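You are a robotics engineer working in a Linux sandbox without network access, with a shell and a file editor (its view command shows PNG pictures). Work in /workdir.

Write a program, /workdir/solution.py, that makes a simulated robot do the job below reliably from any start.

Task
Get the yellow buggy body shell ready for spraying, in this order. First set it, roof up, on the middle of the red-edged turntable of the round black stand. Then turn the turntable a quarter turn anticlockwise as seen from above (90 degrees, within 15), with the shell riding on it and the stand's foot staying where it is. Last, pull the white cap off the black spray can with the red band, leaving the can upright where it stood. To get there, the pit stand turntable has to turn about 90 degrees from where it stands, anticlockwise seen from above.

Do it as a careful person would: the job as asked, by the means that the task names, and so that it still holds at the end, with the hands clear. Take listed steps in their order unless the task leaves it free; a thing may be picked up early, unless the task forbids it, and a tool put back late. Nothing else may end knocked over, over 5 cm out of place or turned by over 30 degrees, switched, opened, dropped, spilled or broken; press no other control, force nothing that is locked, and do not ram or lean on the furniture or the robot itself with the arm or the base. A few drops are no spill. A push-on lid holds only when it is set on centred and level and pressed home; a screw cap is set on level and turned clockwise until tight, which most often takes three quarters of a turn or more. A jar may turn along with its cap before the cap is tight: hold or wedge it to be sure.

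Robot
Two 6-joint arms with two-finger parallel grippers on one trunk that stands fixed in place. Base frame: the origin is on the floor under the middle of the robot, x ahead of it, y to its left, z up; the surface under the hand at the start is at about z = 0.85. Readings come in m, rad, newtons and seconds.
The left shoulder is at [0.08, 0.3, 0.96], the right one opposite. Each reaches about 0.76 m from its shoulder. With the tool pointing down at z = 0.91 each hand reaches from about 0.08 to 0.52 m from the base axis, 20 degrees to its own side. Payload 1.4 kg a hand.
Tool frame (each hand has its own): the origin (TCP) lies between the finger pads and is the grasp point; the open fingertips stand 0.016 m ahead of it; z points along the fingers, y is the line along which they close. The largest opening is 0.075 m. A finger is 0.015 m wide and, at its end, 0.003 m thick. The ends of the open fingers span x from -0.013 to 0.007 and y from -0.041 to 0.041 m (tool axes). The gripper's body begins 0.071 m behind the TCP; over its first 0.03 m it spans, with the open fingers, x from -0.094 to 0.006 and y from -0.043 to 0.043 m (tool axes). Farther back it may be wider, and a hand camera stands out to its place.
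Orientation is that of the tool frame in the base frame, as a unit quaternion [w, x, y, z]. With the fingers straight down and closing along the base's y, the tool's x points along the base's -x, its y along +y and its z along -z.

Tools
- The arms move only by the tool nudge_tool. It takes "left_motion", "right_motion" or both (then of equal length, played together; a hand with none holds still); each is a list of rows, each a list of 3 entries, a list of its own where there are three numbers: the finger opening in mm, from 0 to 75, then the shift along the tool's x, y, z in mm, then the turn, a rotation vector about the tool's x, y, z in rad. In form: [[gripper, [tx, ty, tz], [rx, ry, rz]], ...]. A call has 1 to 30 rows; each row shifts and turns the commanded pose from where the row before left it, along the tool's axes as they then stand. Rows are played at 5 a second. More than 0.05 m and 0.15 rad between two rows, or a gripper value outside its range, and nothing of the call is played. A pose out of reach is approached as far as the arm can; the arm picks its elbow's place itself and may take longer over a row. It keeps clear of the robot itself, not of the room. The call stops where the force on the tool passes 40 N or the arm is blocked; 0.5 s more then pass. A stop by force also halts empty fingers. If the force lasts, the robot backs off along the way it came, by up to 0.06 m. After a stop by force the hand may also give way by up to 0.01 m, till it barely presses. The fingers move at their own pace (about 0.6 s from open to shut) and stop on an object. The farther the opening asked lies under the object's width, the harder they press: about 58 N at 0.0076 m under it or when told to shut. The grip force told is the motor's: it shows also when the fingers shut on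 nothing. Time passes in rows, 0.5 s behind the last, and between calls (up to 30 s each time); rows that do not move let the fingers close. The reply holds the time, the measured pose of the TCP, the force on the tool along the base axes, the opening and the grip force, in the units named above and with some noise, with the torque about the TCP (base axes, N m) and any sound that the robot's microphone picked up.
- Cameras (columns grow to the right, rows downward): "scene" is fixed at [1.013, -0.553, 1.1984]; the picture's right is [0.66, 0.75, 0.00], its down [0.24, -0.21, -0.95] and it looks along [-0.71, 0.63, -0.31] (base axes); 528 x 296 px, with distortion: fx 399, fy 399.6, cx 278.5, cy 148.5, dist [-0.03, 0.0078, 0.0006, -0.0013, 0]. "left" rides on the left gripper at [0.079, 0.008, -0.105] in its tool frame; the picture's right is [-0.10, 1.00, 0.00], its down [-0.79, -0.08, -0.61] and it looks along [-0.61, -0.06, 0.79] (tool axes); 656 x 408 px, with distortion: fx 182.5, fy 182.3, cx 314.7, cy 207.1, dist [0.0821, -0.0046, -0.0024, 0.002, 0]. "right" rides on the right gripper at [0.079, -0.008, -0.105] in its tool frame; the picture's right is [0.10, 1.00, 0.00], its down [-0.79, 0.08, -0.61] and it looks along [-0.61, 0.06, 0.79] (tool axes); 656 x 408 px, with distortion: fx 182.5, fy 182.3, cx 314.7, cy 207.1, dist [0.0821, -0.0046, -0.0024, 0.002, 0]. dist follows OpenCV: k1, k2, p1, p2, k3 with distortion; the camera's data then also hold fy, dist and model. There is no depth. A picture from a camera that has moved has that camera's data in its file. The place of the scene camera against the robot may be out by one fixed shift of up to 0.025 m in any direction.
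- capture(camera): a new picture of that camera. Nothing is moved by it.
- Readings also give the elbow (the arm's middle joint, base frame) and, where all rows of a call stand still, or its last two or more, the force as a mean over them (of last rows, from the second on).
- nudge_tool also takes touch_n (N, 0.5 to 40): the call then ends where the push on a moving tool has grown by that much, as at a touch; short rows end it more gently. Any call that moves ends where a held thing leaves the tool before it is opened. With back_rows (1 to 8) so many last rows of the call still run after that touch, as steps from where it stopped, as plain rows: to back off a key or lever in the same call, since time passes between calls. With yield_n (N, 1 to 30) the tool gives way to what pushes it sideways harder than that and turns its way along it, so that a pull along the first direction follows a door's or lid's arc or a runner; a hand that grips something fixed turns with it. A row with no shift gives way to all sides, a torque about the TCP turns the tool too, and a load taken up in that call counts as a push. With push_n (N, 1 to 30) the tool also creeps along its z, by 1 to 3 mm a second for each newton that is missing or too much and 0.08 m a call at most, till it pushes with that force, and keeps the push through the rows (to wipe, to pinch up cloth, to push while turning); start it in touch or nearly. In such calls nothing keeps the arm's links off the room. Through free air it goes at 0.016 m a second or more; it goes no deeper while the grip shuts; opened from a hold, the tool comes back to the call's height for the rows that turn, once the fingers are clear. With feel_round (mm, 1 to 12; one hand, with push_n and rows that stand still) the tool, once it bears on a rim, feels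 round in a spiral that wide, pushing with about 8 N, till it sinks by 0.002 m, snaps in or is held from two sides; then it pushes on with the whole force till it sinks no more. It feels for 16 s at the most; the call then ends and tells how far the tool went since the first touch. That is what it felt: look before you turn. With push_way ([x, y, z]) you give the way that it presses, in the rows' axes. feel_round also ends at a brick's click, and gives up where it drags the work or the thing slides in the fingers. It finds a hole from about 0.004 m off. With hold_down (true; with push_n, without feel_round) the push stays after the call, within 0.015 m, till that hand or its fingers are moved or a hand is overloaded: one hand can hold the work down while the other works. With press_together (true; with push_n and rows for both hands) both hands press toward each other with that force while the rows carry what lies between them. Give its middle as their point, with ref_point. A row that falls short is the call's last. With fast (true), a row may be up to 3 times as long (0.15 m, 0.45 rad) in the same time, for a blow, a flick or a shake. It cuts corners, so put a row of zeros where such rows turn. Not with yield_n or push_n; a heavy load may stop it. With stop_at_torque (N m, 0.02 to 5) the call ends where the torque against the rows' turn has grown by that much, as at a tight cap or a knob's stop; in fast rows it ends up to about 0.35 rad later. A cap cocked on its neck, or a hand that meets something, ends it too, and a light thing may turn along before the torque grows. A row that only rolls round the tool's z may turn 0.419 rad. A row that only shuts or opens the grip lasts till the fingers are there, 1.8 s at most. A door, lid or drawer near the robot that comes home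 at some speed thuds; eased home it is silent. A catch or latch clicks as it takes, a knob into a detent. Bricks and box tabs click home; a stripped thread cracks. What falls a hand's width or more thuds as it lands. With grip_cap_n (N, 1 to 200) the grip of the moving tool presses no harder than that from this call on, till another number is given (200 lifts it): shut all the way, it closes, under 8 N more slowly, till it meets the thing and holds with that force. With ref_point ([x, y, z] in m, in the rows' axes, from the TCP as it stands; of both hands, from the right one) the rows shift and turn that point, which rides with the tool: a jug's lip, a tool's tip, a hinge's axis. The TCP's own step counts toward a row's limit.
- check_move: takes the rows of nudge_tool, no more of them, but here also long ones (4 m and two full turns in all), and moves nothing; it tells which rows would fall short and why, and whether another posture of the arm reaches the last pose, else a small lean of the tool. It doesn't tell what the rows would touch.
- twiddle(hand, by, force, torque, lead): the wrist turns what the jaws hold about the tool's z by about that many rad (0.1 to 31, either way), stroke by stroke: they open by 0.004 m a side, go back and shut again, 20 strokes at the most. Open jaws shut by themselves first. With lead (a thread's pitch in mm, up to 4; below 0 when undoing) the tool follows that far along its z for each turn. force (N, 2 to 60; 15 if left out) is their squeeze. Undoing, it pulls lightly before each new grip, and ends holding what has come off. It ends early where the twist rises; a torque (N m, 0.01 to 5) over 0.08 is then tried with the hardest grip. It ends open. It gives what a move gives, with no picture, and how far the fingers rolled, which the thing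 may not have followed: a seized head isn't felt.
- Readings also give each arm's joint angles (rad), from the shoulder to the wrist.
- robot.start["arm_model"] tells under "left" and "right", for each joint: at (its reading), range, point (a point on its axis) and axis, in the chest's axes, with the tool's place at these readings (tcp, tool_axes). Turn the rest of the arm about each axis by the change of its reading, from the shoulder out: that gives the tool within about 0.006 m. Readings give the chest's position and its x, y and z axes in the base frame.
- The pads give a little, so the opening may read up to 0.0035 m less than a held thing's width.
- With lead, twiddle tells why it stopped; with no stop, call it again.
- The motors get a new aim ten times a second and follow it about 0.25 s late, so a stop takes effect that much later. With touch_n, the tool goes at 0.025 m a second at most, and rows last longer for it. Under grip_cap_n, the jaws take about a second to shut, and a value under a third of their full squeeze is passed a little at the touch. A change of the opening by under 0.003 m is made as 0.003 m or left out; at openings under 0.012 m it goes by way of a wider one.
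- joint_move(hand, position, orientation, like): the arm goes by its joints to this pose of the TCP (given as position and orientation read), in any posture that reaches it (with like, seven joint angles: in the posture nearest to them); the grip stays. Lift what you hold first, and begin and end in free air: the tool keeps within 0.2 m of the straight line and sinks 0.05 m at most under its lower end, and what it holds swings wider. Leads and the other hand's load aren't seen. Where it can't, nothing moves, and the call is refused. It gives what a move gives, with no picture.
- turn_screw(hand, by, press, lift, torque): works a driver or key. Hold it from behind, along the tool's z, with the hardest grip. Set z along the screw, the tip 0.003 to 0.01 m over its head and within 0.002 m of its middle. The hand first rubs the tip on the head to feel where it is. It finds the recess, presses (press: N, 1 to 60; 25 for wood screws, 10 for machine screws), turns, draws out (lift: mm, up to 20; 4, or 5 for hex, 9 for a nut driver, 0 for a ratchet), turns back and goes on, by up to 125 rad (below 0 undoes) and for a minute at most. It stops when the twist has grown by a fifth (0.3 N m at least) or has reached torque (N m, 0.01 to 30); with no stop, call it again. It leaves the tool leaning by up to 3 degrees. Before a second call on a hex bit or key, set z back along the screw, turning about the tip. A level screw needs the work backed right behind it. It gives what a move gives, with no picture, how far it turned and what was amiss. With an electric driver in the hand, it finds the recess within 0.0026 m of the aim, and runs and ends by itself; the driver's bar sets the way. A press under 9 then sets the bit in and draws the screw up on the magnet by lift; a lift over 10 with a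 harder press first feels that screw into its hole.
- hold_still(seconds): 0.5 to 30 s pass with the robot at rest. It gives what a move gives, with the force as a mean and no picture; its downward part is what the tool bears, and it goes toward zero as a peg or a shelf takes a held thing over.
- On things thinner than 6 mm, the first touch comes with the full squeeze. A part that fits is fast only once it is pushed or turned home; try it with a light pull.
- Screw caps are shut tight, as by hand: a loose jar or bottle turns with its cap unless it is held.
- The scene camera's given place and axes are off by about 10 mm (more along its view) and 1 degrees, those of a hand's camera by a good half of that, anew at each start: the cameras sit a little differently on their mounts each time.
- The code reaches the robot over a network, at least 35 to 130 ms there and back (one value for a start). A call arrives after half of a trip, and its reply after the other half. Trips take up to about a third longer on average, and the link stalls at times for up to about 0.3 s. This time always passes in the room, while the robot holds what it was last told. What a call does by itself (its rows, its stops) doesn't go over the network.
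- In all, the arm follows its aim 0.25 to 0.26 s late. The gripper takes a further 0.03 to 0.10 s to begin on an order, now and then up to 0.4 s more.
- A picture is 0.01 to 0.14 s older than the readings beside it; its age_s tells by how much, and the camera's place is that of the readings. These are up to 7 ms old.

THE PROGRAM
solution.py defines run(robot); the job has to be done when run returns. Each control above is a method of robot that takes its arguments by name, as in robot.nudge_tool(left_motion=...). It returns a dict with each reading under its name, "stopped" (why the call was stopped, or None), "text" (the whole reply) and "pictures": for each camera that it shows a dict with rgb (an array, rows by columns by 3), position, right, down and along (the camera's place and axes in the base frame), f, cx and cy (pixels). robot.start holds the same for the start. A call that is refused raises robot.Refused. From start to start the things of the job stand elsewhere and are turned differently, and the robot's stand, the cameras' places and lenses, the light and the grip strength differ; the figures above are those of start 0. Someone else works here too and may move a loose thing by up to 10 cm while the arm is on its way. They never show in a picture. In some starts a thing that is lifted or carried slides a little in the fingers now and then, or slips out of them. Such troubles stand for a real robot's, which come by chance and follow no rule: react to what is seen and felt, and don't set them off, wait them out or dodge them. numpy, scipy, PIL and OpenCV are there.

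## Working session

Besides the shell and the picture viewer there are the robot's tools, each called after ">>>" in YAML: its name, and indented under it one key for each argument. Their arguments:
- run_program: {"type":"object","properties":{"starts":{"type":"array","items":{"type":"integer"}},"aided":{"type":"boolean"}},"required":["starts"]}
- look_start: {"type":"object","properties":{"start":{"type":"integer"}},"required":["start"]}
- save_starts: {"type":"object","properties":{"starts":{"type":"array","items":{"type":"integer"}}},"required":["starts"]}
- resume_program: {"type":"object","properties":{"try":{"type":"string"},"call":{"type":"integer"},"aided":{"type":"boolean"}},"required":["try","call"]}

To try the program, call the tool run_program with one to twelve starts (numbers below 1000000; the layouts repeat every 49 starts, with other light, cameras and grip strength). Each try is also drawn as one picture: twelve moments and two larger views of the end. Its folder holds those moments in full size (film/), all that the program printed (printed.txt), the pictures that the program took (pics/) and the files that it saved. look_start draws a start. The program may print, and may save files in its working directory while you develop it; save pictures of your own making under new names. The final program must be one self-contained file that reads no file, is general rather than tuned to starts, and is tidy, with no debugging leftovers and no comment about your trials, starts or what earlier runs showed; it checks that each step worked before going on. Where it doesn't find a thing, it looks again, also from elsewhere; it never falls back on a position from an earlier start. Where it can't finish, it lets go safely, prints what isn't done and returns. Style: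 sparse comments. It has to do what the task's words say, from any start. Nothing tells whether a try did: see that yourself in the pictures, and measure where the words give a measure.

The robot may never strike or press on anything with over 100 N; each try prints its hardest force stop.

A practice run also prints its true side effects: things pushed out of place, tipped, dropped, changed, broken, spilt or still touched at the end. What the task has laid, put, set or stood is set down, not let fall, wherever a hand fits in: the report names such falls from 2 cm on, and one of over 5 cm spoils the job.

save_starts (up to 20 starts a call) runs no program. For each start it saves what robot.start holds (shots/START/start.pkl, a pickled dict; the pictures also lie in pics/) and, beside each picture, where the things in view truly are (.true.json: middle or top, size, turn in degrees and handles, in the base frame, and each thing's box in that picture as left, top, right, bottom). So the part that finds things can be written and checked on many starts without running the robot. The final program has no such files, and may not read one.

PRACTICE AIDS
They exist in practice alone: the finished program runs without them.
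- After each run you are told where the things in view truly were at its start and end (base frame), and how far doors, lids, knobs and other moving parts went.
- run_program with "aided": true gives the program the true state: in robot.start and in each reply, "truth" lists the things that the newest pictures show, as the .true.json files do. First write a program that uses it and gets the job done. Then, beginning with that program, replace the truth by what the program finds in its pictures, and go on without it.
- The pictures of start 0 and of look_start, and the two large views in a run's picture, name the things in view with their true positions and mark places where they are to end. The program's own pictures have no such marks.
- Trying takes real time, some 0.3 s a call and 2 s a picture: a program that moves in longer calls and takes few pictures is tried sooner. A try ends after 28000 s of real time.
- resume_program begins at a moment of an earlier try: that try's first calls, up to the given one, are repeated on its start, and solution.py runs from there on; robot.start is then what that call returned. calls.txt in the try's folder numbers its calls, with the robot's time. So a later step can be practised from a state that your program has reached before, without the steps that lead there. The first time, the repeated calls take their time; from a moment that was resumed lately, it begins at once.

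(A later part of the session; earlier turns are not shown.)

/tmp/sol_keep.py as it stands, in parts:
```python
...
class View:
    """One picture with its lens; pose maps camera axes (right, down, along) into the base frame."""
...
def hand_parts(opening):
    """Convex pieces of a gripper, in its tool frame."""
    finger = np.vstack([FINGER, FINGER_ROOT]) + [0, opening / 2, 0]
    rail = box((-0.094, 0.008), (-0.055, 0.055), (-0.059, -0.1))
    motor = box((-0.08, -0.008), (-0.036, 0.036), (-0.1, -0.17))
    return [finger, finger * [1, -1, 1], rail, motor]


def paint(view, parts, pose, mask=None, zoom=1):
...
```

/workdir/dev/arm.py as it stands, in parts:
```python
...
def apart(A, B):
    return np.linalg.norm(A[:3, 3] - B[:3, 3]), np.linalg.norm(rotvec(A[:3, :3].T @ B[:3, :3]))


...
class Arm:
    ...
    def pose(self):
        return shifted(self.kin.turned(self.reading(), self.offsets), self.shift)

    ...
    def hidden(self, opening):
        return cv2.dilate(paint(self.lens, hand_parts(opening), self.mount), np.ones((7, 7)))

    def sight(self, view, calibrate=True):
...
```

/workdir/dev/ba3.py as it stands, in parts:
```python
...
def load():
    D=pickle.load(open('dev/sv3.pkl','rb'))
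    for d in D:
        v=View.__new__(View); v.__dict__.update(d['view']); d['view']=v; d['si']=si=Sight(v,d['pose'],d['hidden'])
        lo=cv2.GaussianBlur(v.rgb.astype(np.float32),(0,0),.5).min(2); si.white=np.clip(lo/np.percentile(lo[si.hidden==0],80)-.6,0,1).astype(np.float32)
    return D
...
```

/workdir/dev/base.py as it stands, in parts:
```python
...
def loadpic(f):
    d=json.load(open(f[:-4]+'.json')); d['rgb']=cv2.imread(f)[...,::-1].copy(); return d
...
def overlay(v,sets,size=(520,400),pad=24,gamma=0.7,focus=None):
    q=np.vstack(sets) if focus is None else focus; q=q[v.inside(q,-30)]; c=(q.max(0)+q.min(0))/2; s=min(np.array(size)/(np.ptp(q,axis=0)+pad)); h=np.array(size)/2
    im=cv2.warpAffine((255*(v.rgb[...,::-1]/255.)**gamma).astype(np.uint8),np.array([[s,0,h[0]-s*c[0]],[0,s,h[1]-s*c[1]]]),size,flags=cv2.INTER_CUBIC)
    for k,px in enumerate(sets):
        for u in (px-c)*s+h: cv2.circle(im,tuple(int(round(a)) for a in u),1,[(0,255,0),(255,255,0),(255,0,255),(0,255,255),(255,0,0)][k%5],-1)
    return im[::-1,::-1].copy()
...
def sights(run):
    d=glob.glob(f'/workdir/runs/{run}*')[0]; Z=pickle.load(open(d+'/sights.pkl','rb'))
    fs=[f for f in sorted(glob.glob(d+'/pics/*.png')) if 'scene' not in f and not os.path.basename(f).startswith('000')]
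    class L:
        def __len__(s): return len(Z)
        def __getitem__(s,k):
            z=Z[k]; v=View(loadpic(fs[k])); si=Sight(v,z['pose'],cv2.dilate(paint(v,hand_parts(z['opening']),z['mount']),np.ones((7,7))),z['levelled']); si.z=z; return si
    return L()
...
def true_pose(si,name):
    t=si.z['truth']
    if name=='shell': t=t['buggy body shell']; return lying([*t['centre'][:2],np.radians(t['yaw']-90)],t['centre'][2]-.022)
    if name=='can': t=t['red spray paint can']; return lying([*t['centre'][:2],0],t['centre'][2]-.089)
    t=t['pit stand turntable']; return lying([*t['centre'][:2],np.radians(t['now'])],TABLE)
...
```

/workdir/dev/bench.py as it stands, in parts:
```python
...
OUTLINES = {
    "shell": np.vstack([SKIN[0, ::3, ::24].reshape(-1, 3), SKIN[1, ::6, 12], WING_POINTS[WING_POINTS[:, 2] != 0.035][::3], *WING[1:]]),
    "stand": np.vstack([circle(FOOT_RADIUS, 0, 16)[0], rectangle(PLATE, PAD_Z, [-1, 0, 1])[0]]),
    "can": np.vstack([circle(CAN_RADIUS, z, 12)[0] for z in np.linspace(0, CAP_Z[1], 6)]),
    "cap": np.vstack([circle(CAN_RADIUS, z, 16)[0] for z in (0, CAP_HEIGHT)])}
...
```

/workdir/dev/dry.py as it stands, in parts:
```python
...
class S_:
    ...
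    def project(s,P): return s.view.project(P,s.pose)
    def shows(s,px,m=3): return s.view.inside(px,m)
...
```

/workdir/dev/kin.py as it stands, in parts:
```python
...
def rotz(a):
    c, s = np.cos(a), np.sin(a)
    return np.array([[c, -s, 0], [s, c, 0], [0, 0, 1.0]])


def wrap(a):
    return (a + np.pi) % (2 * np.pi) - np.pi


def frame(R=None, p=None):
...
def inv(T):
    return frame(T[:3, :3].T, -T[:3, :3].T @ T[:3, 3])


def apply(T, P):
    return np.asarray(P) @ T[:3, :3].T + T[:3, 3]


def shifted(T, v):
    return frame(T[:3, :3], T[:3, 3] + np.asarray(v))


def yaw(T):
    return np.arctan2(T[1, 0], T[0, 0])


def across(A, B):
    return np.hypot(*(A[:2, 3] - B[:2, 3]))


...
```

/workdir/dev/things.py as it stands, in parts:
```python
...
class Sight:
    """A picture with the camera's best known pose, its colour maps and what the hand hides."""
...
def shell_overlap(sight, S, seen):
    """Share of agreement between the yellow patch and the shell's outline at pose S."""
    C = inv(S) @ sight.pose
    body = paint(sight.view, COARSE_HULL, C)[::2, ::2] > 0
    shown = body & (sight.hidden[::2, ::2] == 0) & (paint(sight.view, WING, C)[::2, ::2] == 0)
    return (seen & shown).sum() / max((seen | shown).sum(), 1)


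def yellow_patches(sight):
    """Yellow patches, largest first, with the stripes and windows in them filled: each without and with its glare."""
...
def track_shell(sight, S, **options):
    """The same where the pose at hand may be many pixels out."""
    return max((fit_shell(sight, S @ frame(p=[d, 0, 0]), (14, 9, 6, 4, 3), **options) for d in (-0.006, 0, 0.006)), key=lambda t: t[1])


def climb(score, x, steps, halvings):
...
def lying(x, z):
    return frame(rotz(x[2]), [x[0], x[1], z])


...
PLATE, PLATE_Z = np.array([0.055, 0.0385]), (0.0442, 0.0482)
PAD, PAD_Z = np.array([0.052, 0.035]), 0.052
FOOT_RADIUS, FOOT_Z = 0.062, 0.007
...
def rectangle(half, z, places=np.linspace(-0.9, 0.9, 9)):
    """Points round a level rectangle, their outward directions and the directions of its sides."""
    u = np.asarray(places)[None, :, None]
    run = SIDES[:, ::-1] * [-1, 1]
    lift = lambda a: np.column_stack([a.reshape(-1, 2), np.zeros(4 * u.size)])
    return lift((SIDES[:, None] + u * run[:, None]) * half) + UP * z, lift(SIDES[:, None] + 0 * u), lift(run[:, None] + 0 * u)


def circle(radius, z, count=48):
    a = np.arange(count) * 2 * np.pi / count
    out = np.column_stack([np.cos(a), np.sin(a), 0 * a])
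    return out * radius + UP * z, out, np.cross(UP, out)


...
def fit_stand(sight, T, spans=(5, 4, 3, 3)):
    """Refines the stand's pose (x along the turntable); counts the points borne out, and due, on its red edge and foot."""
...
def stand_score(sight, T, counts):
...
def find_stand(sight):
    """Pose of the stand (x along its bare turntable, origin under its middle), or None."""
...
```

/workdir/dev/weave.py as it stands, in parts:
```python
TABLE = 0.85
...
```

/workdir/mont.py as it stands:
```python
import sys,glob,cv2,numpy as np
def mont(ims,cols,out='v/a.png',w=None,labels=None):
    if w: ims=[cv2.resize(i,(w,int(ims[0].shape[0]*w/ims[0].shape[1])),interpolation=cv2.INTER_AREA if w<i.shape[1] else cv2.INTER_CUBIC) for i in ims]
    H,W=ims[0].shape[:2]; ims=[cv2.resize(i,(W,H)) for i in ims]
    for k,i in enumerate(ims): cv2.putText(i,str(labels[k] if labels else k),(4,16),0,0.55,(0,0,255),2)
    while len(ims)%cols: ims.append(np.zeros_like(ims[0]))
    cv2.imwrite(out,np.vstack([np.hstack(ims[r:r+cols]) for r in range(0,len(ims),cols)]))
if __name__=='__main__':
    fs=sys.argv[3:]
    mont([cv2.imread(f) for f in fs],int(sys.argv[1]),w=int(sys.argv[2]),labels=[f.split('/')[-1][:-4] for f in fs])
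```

View /workdir/v/b.png

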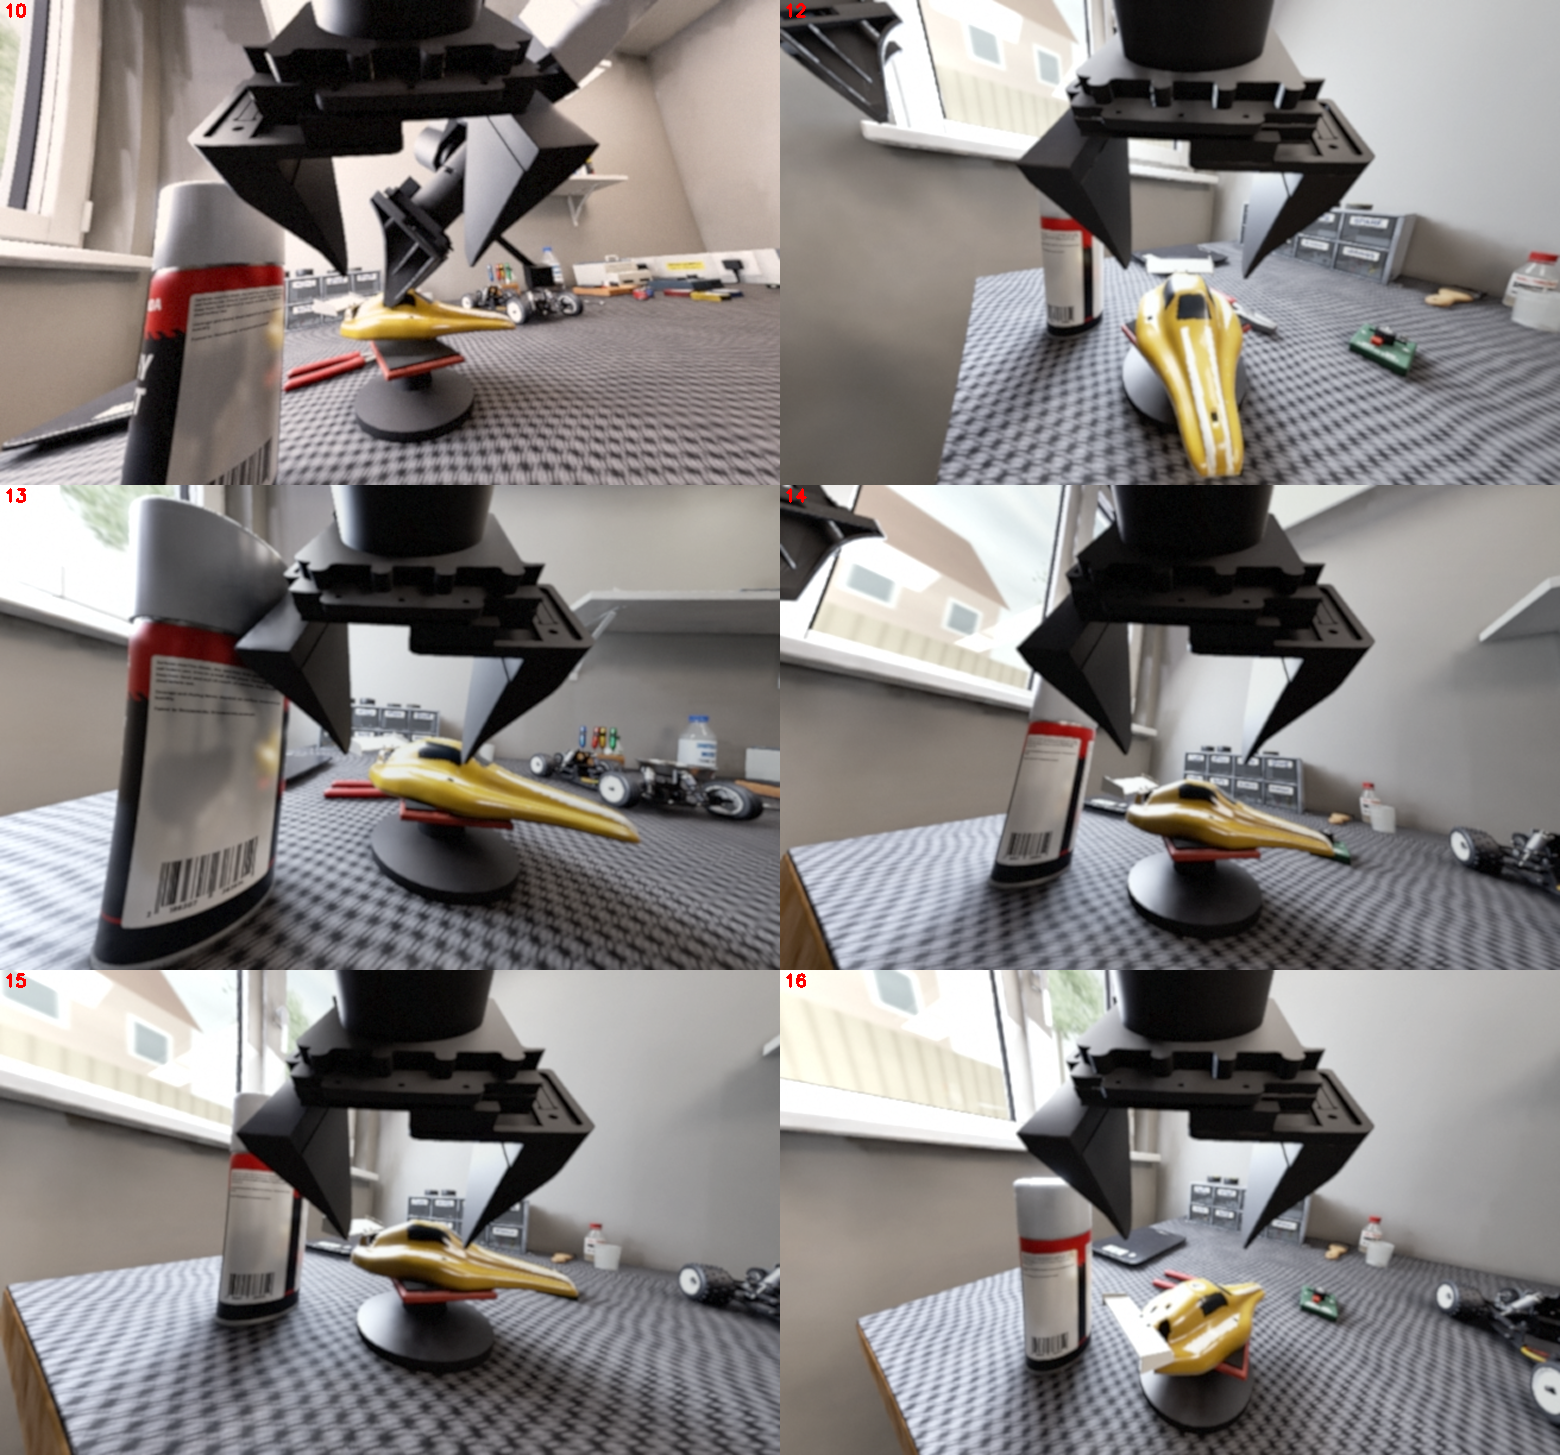

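View /workdir/v/a.png

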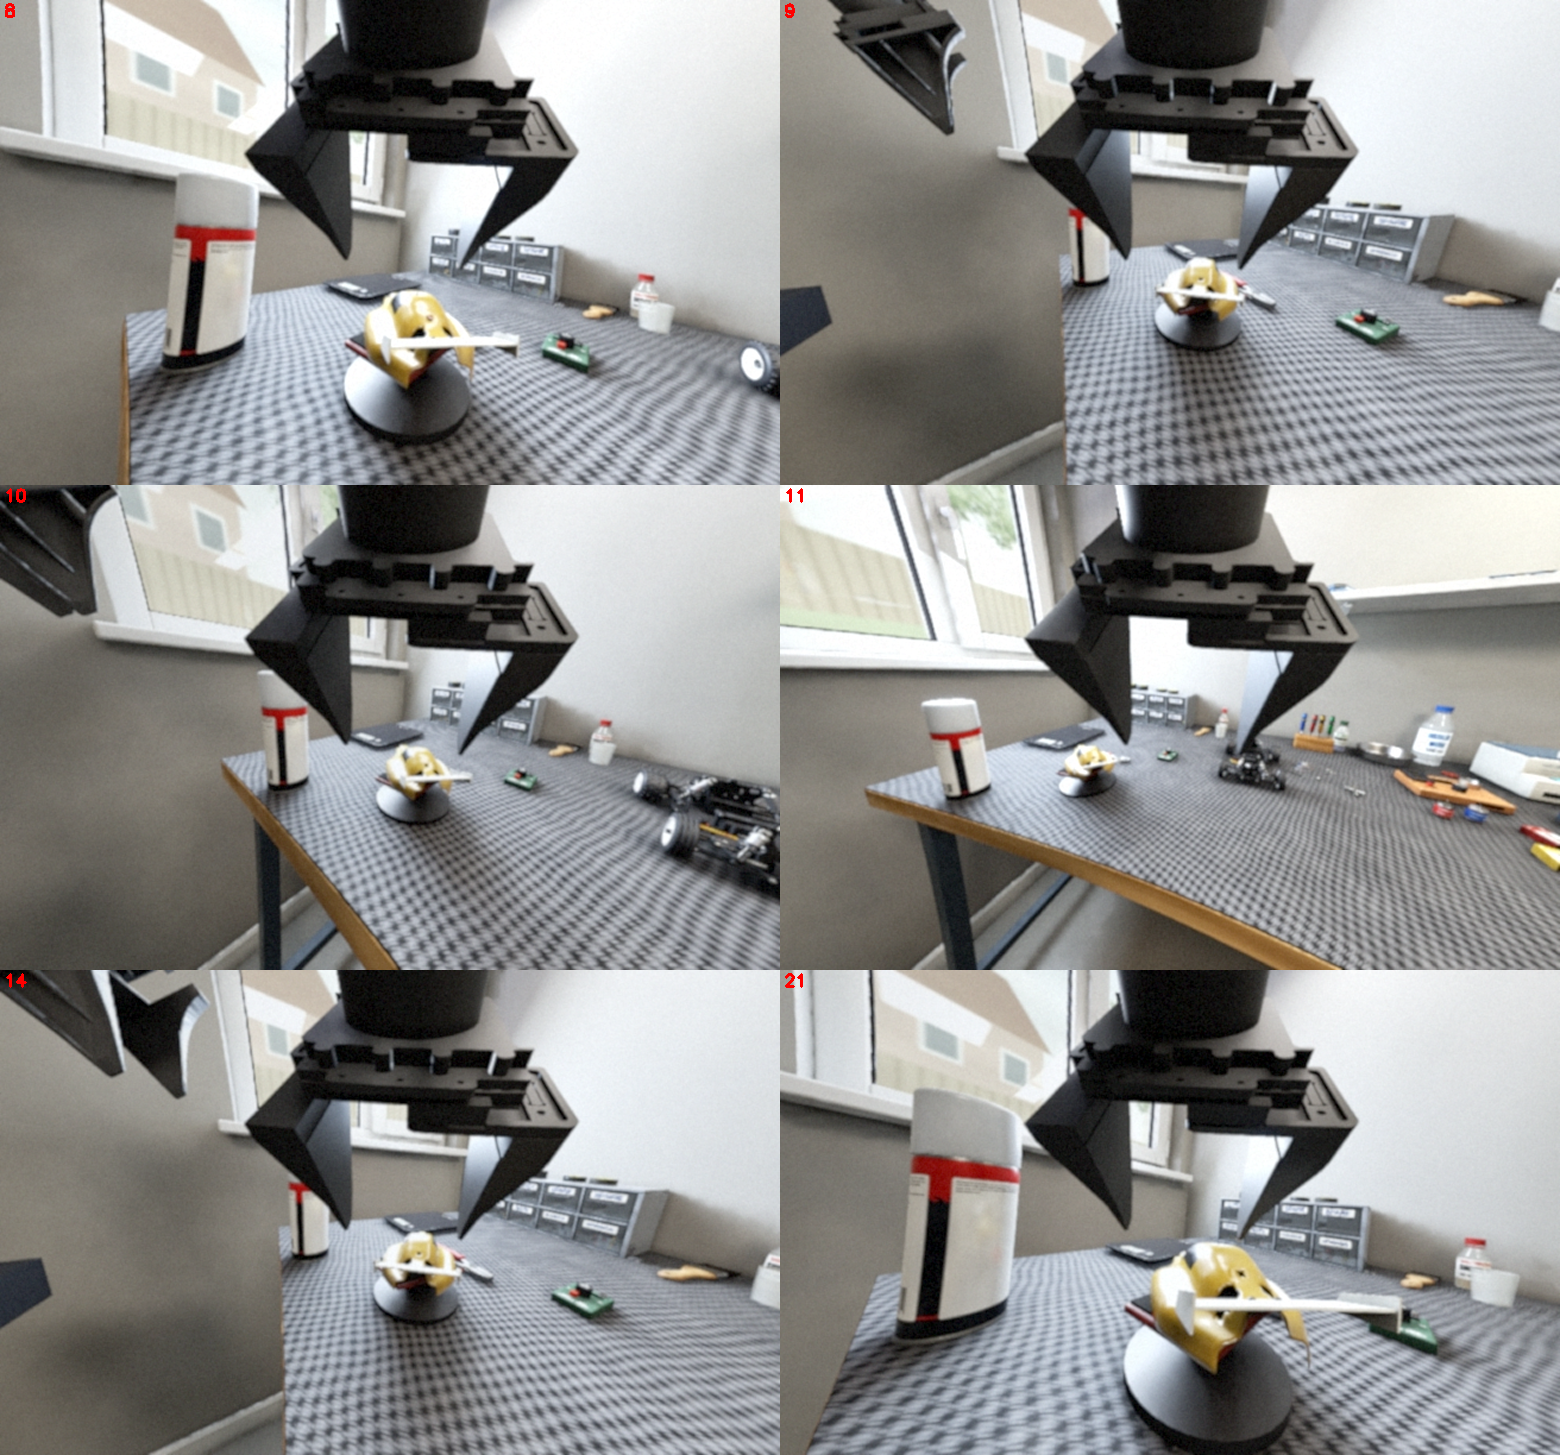

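```bash
cd /workdir; export OMP_NUM_THREADS=1; sed -n '1,/^plan \[  53/p' runs/027_start108/log.txt | grep -v "^#" | cut -c1-150; cat > dev/t94.py <<'E'
exec(open('/workdir/dev/base.py').read())
Z=sights('027_start18')
for k in (8,9,10,11,14,21,22,27):
    si=Z[k]; S=true_pose(si,'shell'); S[2,3]=TABLE+PAD_Z
    F,share=track_shell(si,S)
    print(k,[round(shell_overlap(si,F,p[::2,::2]),2) for p in yellow_patches(si)],round(share,2),(1000*(inv(S)@F)[:3,3]).round(1),np.degrees(yaw(inv(S)@F)).round(1), np.degrees(np.arctan2(*apply(inv(S),si.pose[:3,3])[1::-1])).round())
E
python3 dev/t94.py
```

```text
===== the bench is not surveyed 0.0
  spot can MISS
  spot can [0.4982 0.0955 0.8509] 0.0 | err [-2.8  1.5] 0.0 tilt 0
  spot stand [ 0.5654 -0.0492  0.8501] 6.7 | err [-4.6  0.8] 6.7 tilt 0
  spot shell [ 0.5446 -0.2531  0.85  ] 98.2 | err [0.6 1.9] 0.2 tilt 0
===== the shell is not set on the turntable 21.7
  spot stand [ 0.57   -0.0504  0.8498] -172.1 | err [ 0.  -0.4] -172.1 tilt 0
  spot can [0.5033 0.0965 0.8501] 0.0 | err [2.3 2.5] 0.0 tilt 0
  spot shell [ 0.5483 -0.2551  0.85  ] 97.7 | err [ 4.3 -0.1] -0.3 tilt 0
plan None drag
  spot shell [ 0.544  -0.2562  0.8525] 97.8 | err [ 0.  -1.2] -0.2 tilt 0
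pregrasp share 0.87 shift [-0.6  4.4  2.5] 0.1
pinched right t 50.1 p [ 0.5457 -0.2684  0.8912] lead [-0.6  0.7 -3.2] F [1.4 1.3 1.5] op 0.0462 
dragged right t 61.0 p [ 0.5464 -0.2522  0.9006] lead [-24.4   0.5 -26.6] F [-0.7  0.6  3.1] op 0.0403 
  spot stand [ 0.569  -0.0492  0.8498] -171.3 | err [-1.   0.8] -171.3 tilt 0
  spot can [0.5014 0.0971 0.8507] 0.0 | err [0.4 3.1] 0.0 tilt 0
  spot shell [ 0.5355 -0.2472  0.85  ] 171.9 | err [1.5 2.8] -0.1 tilt 0
plan [  53. -121.] None
8 [np.float64(0.0), np.float64(0.15), np.float64(0.12), np.float64(0.09), np.float64(0.04), np.float64(0.0), np.float64(0.22), np.float64(0.28), np.float64(0.23), np.float64(0.05)] 0.62 [ 4.5 -0.5 -1.1] -0.3 163.0
9 [np.float64(0.21), np.float64(0.12), np.float64(0.38), np.float64(0.15), np.float64(0.0)] 0.48 [ 0.8  2.7 -0.3] 0.8 -179.0
10 [np.float64(0.0), np.float64(0.08), np.float64(0.0), np.float64(0.12), np.float64(0.0), np.float64(0.16), np.float64(0.0), np.float64(0.25)] 0.53 [ 3.6  0.5 -0. ] -0.8 163.0
11 [np.float64(0.0), np.float64(0.0), np.float64(0.0), np.float64(0.0), np.float64(0.0), np.float64(0.0), np.float64(0.0), np.float64(0.0), np.float64(0.27)] 0.45 [ 9.1 -0.2  0.4] -0.1 170.0
14 [np.float64(0.23), np.float64(0.12), np.float64(0.0), np.float64(0.41), np.float64(0.15), np.float64(0.0)] 0.5 [ 0.9  3.7 -0.3] 0.8 -179.0
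21 [np.float64(0.23), np.float64(0.23), np.float64(0.04), np.float64(0.4), np.float64(0.33), np.float64(0.05), np.float64(0.0)] 0.59 [ 4.8  3.  -1.7] -0.1 159.0
22 [np.float64(0.0), np.float64(0.17), np.float64(0.0), np.float64(0.31), np.float64(0.12), np.float64(0.03)] 0.29 [ 5.   3.  -0.5] -0.6 161.0
27 [np.float64(0.2), np.float64(0.15), np.float64(0.06), np.float64(0.06), np.float64(0.0), np.float64(0.32), np.float64(0.27), np.float64(0.15), np.float64(0.09), np.float64(0.0)] 0.58 [ 6.5  5.4 -1.2] 0.4 162.0
```

```bash
cd /workdir; export OMP_NUM_THREADS=1; cat > dev/t94.py <<'E'
exec(open('/workdir/dev/base.py').read())
Z=sights('027_start108'); ims=[]
print(Z[2].z['truth']['pit stand'],Z[2].z['truth']['pit stand turntable'])
for Z,k in ((Z,1),(Z,2),(Z,7),(sights('027_start120'),1),(sights('027_start120'),2)):
    si=Z[k]; T=find_stand(si); F,c=fit_stand(si,T); G,c2=fit_stand(si,lying([*T[:2,3],0],TABLE)); print(k,np.degrees([yaw(T),yaw(F),yaw(G)]).round(1),c.tolist(),c2.tolist(),stand_score(si,F,c),stand_score(si,G,c2))
    U=true_pose(si,'stand'); U[:2,3]=T[:2,3]
    ims.append(overlay(si.view,[si.project(apply(T,rectangle(PLATE,PLATE_Z[0])[0])),si.project(apply(U,rectangle(PLATE,PLATE_Z[0])[0])),si.project(apply(T,circle(FOOT_RADIUS,0)[0]))]))
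mont(ims,3,w=520)
E
python3 dev/t94.py
```

```text
{'name': 'pit stand', 'centre': [0.57, -0.05, 0.871], 'size': [0.124, 0.124, 0.042], 'yaw': -90.0, 'tilt': 0, 'foot_top_z': [0.85, 0.892]} {'name': 'pit stand turntable', 'centre': [0.57, -0.05, 0.897], 'handles': [[0.518, -0.05, 0.897]], 'moves': 'turns', 'axis': [0.0, 0.0, 1.0], 'pivot': [0.57, -0.05, 0.85], 'now': -0.0, 'shut_open': [0.0, 360.0]}
1 [ 6.7  6.4 -1.9] [[19, 36], [15, 20]] [[23, 36], [15, 20]] 1.195880124448902 1.1737562264833186
2 [-172.1 -171.9    2.1] [[18, 36], [18, 20]] [[21, 36], [18, 20]] 1.1971604831206302 1.4145969421234137
7 [1.2 1.5 1.2] [[12, 26], [18, 19]] [[11, 24], [18, 19]] 1.408906882591093 1.405701754385965
1 [ 7.4  7.3 -0.8] [[22, 36], [16, 20]] [[24, 36], [16, 20]] 1.2823092561629084 1.1883179053664208
2 [-0.6 -0.8 -0.3] [[14, 18], [17, 20]] [[13, 18], [17, 20]] 1.4331836658083679 1.3916666666666666
```

View /workdir/v/a.png

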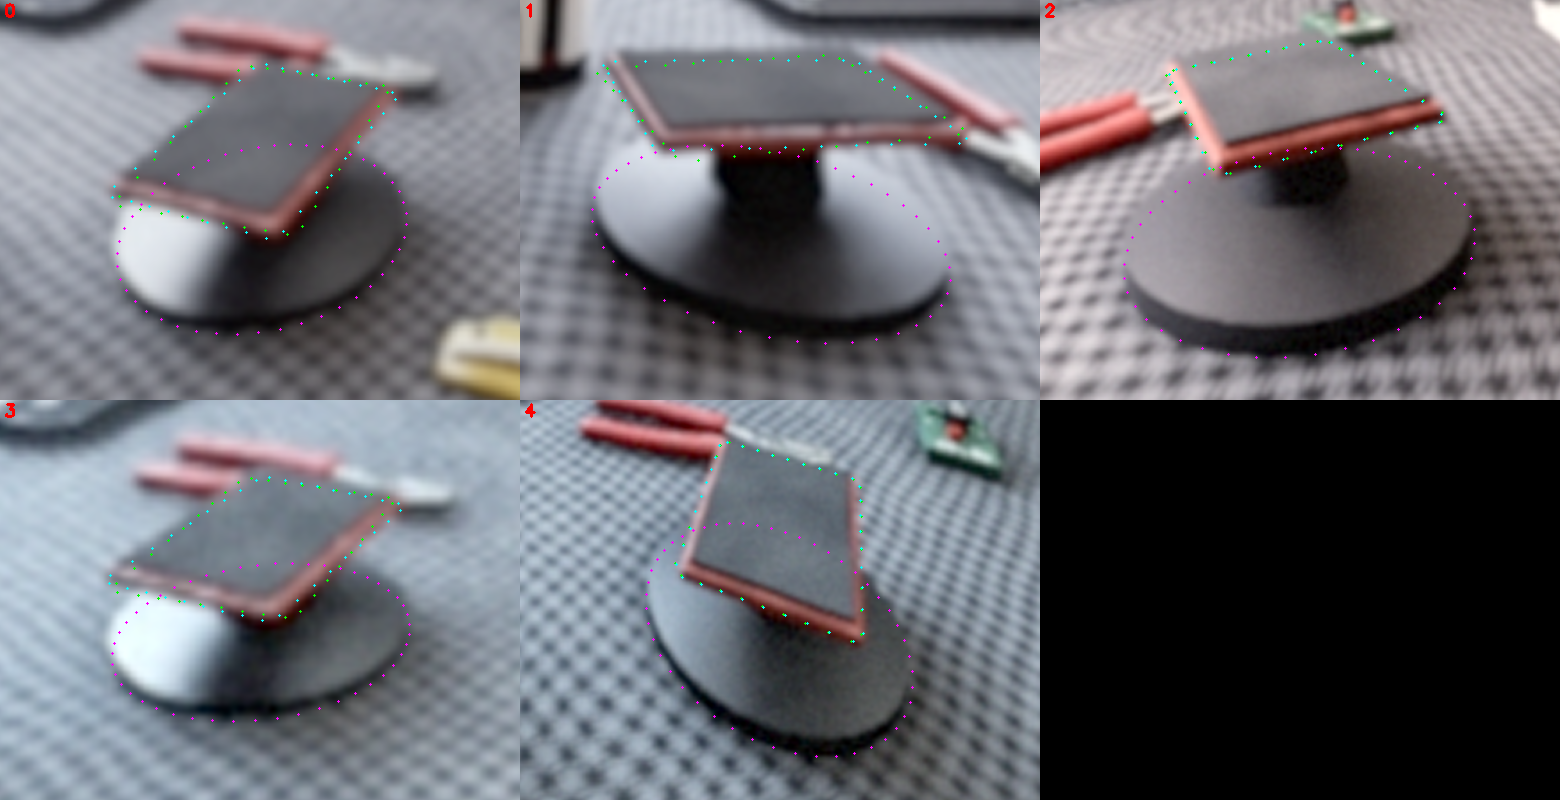

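```bash
cd /workdir; export OMP_NUM_THREADS=1; cat > dev/mkset.py <<'E'
# collects (run, k) of sights with the stand / shell in view, with truth
exec(open('/workdir/dev/base.py').read())
out=[]
for d in sorted(glob.glob('/workdir/runs/0*')):
    if not os.path.exists(d+'/sights.pkl'): continue
    run=os.path.basename(d); Zs=pickle.load(open(d+'/sights.pkl','rb'))
    fs=[f for f in sorted(glob.glob(d+'/pics/*.png')) if 'scene' not in f and not os.path.basename(f).startswith('000')]
    if len(fs)!=len(Zs) or not Zs or 'truth' not in Zs[0] or 'mount' not in Zs[0]: continue
    last=None
    for k,z in enumerate(Zs):
        t=z['truth']
        if 'pit stand turntable' not in t or 'buggy body shell' not in t or not z['levelled']: continue
        if last is not None and apart(last,z['pose'])[0]<0.01: continue
        last=z['pose']; out.append((run,k,fs[k],z))
pickle.dump(out,open('/workdir/dev/set.pkl','wb')); print(len(out),len({o[0] for o in out}))
E
python3 dev/mkset.py; cat >> dev/base.py <<'E'
def load_item(o):
    run,k,f,z=o; v=View(loadpic(f)); si=Sight(v,z['pose'],cv2.dilate(paint(v,hand_parts(z['opening']),z['mount']),np.ones((7,7))),z['levelled']); si.z=z; return si
E
cat > dev/t95.py <<'E'
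exec(open('/workdir/dev/base.py').read())
S=pickle.load(open('/workdir/dev/set.pkl','rb')); keep=[]; seen=set()
for o in S:
    z=o[3]; t=z['truth']; P=np.array(t['pit stand turntable']['centre']); sh=np.array(t['buggy body shell']['centre'])
    if np.hypot(*(P-sh)[:2])<0.14 or z['opening']<0.07 or np.linalg.norm(P-z['pose'][:3,3])>0.5: continue
    key=(o[0].split('start')[1],tuple((z['pose'][:3,3]/0.03).round()))
    if key in seen: continue
    si=load_item(o); px=si.project(apply(true_pose(si,'stand'),OUTLINES['stand']))
    if si.shows(px,8).mean()>0.95: keep.append(o); seen.add(key)
pickle.dump(keep,open('/workdir/dev/set_bare.pkl','wb')); print(len(keep))
E
python3 dev/t95.py; cat > dev/t96.py <<'E'
exec(open('/workdir/dev/base.py').read())
if len(sys.argv)>1: exec(open(sys.argv[1]).read())
S=pickle.load(open('/workdir/dev/set_bare.pkl','rb')); E=[]
t0=time.time()
for n,o in enumerate(S):
    si=load_item(o); U=true_pose(si,'stand'); T=find_stand(si); far=np.linalg.norm((si.pose-U)[:3,3])
    e=(np.nan,np.nan) if T is None else (np.degrees(wrap(2*(yaw(T)-yaw(U)))/2),across(T,U)*1000)
    E.append((*e,far))
    if not abs(e[0])<3.5 or e[1]>30: print(n,o[0],o[1],np.round(e,1),round(far,2),end=' | ')
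E=np.array(E)
for m in (E[:,2]<0.33,E[:,2]>=0.33): print('\n',m.sum(),'miss',np.isnan(E[m,0]).sum(),'yaw',np.nanpercentile(abs(E[m,0]),[50,90,100]).round(1),end='')
print(' t',(time.time()-t0)/len(S))
E
python3 dev/t96.py
```

```text
844 31
107
0 016_start4 1 [4.9 4.6] 0.51 | 1 016_start4 5 [4.4 5.5] 0.46 | 4 020_start23 1 [4.3 3.9] 0.49 | 5 020_start23 5 [nan nan] 0.22 | 7 020_start6 1 [5.4 2.6] 0.48 | 8 020_start6 4 [4.6 2.6] 0.42 | 10 021_start17 1 [6.  3.2] 0.49 | 12 021_start17 4 [6.2 4.5] 0.38 | 14 021_start7 1 [5.5 3.5] 0.49 | 18 021_start8 8 [nan nan] 0.38 | 20 022_start17 5 [nan nan] 0.42 | 22 022_start17 11 [-14.2   3.5] 0.36 | 25 022_start18 3 [14.2  2. ] 0.36 | 27 022_start18 6 [67.5  7.9] 0.45 | 28 022_start18 12 [nan nan] 0.46 | 30 022_start18 15 [14.   2.5] 0.36 | 33 022_start8 7 [nan nan] 0.39 | 34 022_start8 10 [nan nan] 0.38 | 40 023_start12 1 [4.3 6.7] 0.52 | 45 023_start18 8 [-5.6  2.5] 0.44 | 47 023_start18 98 [nan nan] 0.48 | 57 023_start9 12 [-6.3 14.4] 0.4 | 59 023_start9 14 [ 6.3 20.8] 0.44 | 66 024_start14 6 [7.4 1.6] 0.34 | 67 024_start14 7 [18.   4.5] 0.3 | 74 024_start21 1 [4.7 4.9] 0.51 | 76 024_start21 3 [5.2 2.3] 0.32 | 77 024_start21 5 [8.1 3.3] 0.42 | 79 024_start21 7 [12.4 13.6] 0.3 | 86 024_start9 17 [nan nan] 0.43 | 89 024_start9 22 [-3.6 16.3] 0.3 | 90 027_start108 1 [6.7 4.7] 0.5 | 91 027_start108 2 [7.9 0.4] 0.36 | 92 027_start108 3 [6.4 1. ] 0.32 | 93 027_start108 5 [8.7 1.2] 0.35 | 94 027_start108 6 [nan nan] 0.37 | 97 027_start113 1 [4.5 2.9] 0.49 | 100 027_start114 2 [-6.4  8.4] 0.21 | 105 027_start18 3 [13.8  2.8] 0.36 | 
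 49 miss 1 yaw [ 1.8  4.1 18. ]
 58 miss 8 yaw [ 3.3  9.2 67.5] t 0.6344924173622488
```

```bash
cd /workdir; export OMP_NUM_THREADS=1; cat > dev/t97.py <<'E'
exec(open('/workdir/dev/base.py').read())
S=pickle.load(open('/workdir/dev/set_bare.pkl','rb')); ims=[]
for n in map(int,sys.argv[1:]):
    si=load_item(S[n]); U=true_pose(si,'stand'); f=si.project(apply(U,OUTLINES['stand']))
    ims.append(overlay(si.view,[f[:1]],size=(390,260),focus=f))
    v=copy(si.view); v.rgb=np.dstack([si.red*255]*3).astype(np.uint8); ims.append(overlay(v,[f[:1]],size=(390,260),focus=f))
mont(ims,4,w=390)
E
python3 dev/t97.py 91 67 79 25 100 76 5 66
```

```text
(no output)
```

View /workdir/v/a.png

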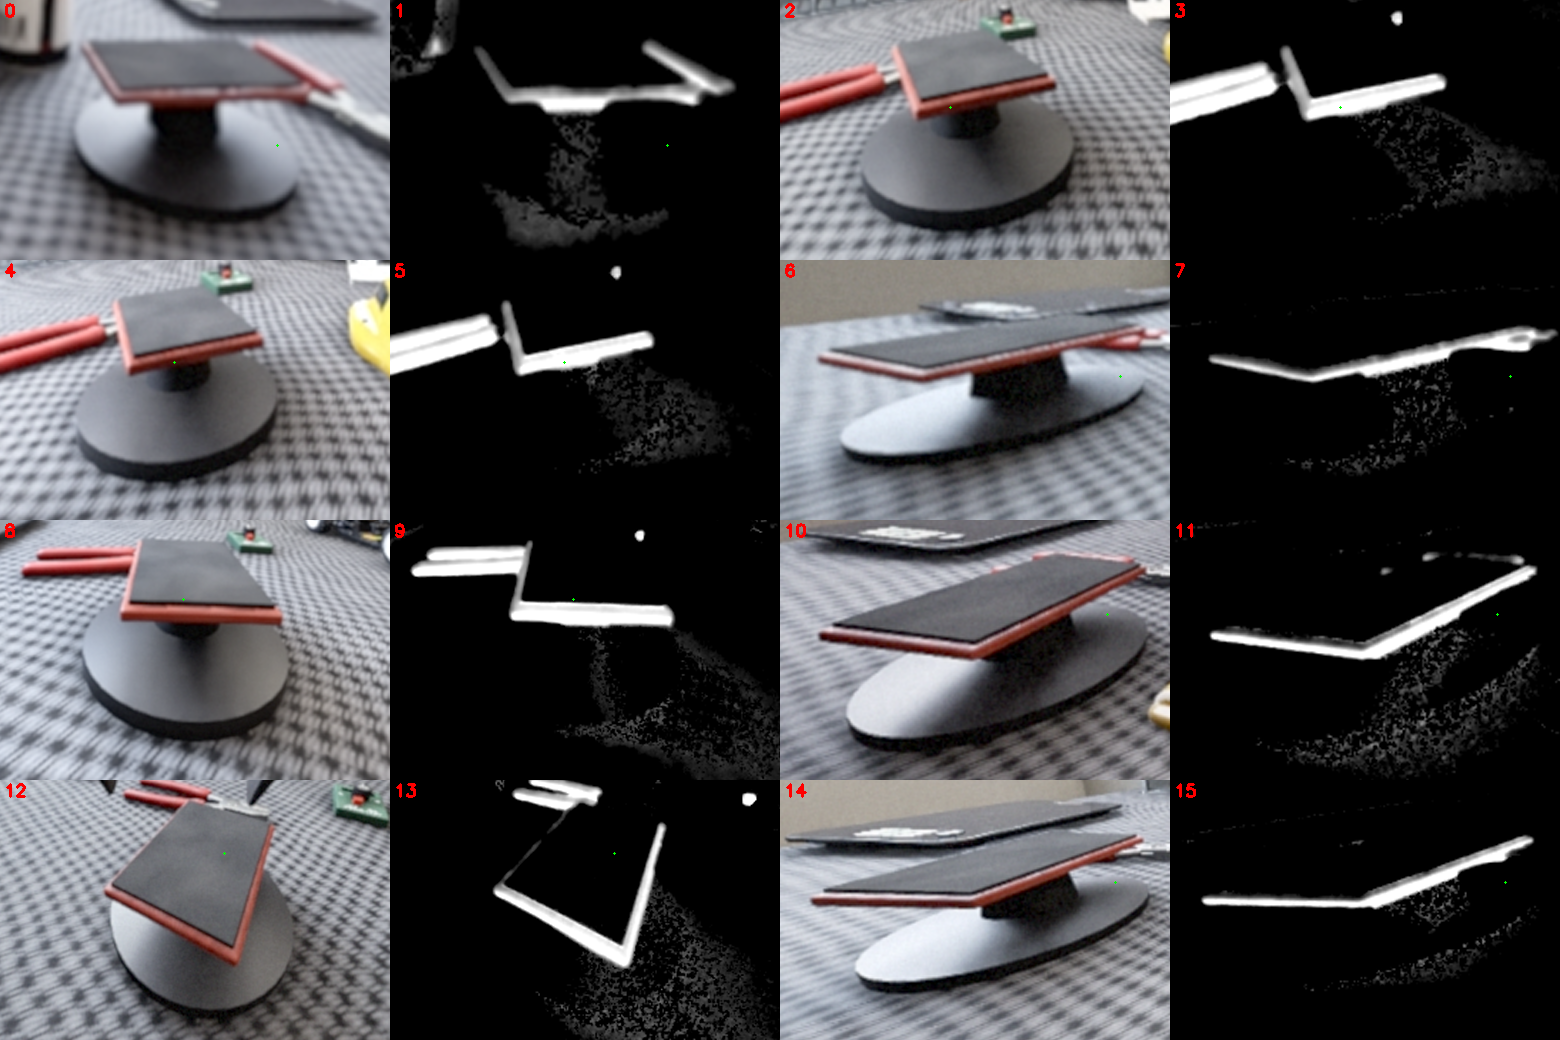

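```bash
cd /workdir; export OMP_NUM_THREADS=1; sed -n '/^def paint/,/^def [a-oq-z]/p' dev/hand.py | head -14; cat > dev/x1.py <<'E'
PLATE_BOX, PAD_BOX = (np.array([[sx * half[0], sy * half[1], z] for sx in (-1, 1) for sy in (-1, 1) for z in span]) for half, span in ((PLATE, PLATE_Z), (PAD, (PLATE_Z[1], PAD_Z))))
def fit_plate(sight, T, turns=(-0.3, -0.15, 0, 0.15, 0.3)):
    """Refines the turn of the turntable by laying its red rim over the picture; also gives how well that matches."""
    around = sight.project(apply(T, np.vstack([circle(0.075, z, 24)[0] for z in (0.035, 0.06)])))
    (x0, y0), (x1, y1) = (np.clip(a, 0, sight.view.size).astype(int) for a in (around.min(0), around.max(0) + 1))
    shown = sight.hidden[y0:y1, x0:x1] == 0
    if shown.sum() < 50: return T, 0.0
    r, g, b = sight.view.rgb[y0:y1, x0:x1].astype(np.float32).transpose(2, 0, 1)
    seen = np.minimum(r - g - np.median(r - g), r - b - np.median(r - b)) * shown
    seen = np.clip(seen, 0, np.percentile(seen, 98.5))
    def score(x):
        U = shifted(T, x[:3]) @ frame(rotz(x[3]))
        mask = np.zeros((4 * (y1 - y0), 4 * (x1 - x0)), np.uint8)
        for box, value in ((PLATE_BOX, 255), (PAD_BOX, 0)):
            cv2.fillConvexPoly(mask, cv2.convexHull(((sight.project(apply(U, box)) - [x0, y0] + 0.375) * 64).astype(np.int32)), value, shift=4)
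        m = cv2.GaussianBlur(cv2.resize(mask, (x1 - x0, y1 - y0), interpolation=cv2.INTER_AREA).astype(np.float32), (0, 0), BL) * shown
        return (m * seen).sum() / np.sqrt((m * m).sum() * (seen * seen).sum() + 1e-6) - PR * ((x[:3] / [0.003, 0.003, 0.0015]) ** 2).sum()
    best, x = max((climb(score, [0, 0, 0, a], [0.002, 0.002, 0.001, 0.08], 3) for a in turns), key=lambda t: t[0])
    return T @ frame(rotz(x[3])), best
BL, PR = float(os.environ.get('BL', 1.0)), float(os.environ.get('PR', 0.01))
_cache = {}
if os.path.exists('/workdir/dev/stand_cache.pkl'): _cache = pickle.load(open('/workdir/dev/stand_cache.pkl', 'rb'))
_fs = find_stand
def find_stand(sight):
    key = sight.pose.tobytes()
    if key not in _cache: _cache[key] = _fs(sight); pickle.dump(_cache, open('/workdir/dev/stand_cache.pkl', 'wb'))
    T = _cache[key]
    return None if T is None else fit_plate(sight, T)[0]
E
python3 dev/t96.py dev/x1.py; BL=0.7 PR=0.03 python3 dev/t96.py dev/x1.py;  BL=1.3 PR=0.003 python3 dev/t96.py dev/x1.py
```

```text
def paint(view, parts, pose, mask=None, zoom=1):
    if mask is None:
        mask = np.zeros(view.size[::-1] * zoom, np.uint8)
    for P in parts:
        px = (view.project(P, pose) + 0.5) * zoom - 0.5
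        cv2.fillConvexPoly(mask, cv2.convexHull(np.round(px * 8).astype(np.int32)), 1, shift=3)
    return mask


def finger_outline(view, opening, mount):
5 020_start23 5 [nan nan] 0.22 | 18 021_start8 8 [nan nan] 0.38 | 20 022_start17 5 [nan nan] 0.42 | 27 022_start18 6 [72.6  7.9] 0.45 | 28 022_start18 12 [nan nan] 0.46 | 33 022_start8 7 [nan nan] 0.39 | 34 022_start8 10 [nan nan] 0.38 | 47 023_start18 98 [nan nan] 0.48 | 86 024_start9 17 [nan nan] 0.43 | 93 027_start108 5 [3.6 1.2] 0.35 | 94 027_start108 6 [nan nan] 0.37 | 
 49 miss 1 yaw [0.4 0.8 1.7]
 58 miss 8 yaw [ 0.7  1.4 72.6] t 0.7189879306008883
5 020_start23 5 [nan nan] 0.22 | 18 021_start8 8 [nan nan] 0.38 | 20 022_start17 5 [nan nan] 0.42 | 28 022_start18 12 [nan nan] 0.46 | 33 022_start8 7 [nan nan] 0.39 | 34 022_start8 10 [nan nan] 0.38 | 47 023_start18 98 [nan nan] 0.48 | 86 024_start9 17 [nan nan] 0.43 | 94 027_start108 6 [nan nan] 0.37 | 
 49 miss 1 yaw [0.3 0.7 1.7]
 58 miss 8 yaw [0.6 1.5 3. ] t 0.1652927131296318
5 020_start23 5 [nan nan] 0.22 | 18 021_start8 8 [nan nan] 0.38 | 20 022_start17 5 [nan nan] 0.42 | 27 022_start18 6 [75.5  7.9] 0.45 | 28 022_start18 12 [nan nan] 0.46 | 33 022_start8 7 [nan nan] 0.39 | 34 022_start8 10 [nan nan] 0.38 | 47 023_start18 98 [nan nan] 0.48 | 59 023_start9 14 [ 4.6 20.8] 0.44 | 86 024_start9 17 [nan nan] 0.43 | 94 027_start108 6 [nan nan] 0.37 | 
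 49 miss 1 yaw [0.3 1.1 2.2]
 58 miss 8 yaw [ 0.7  1.7 75.5] t 0.17907899562443527
```

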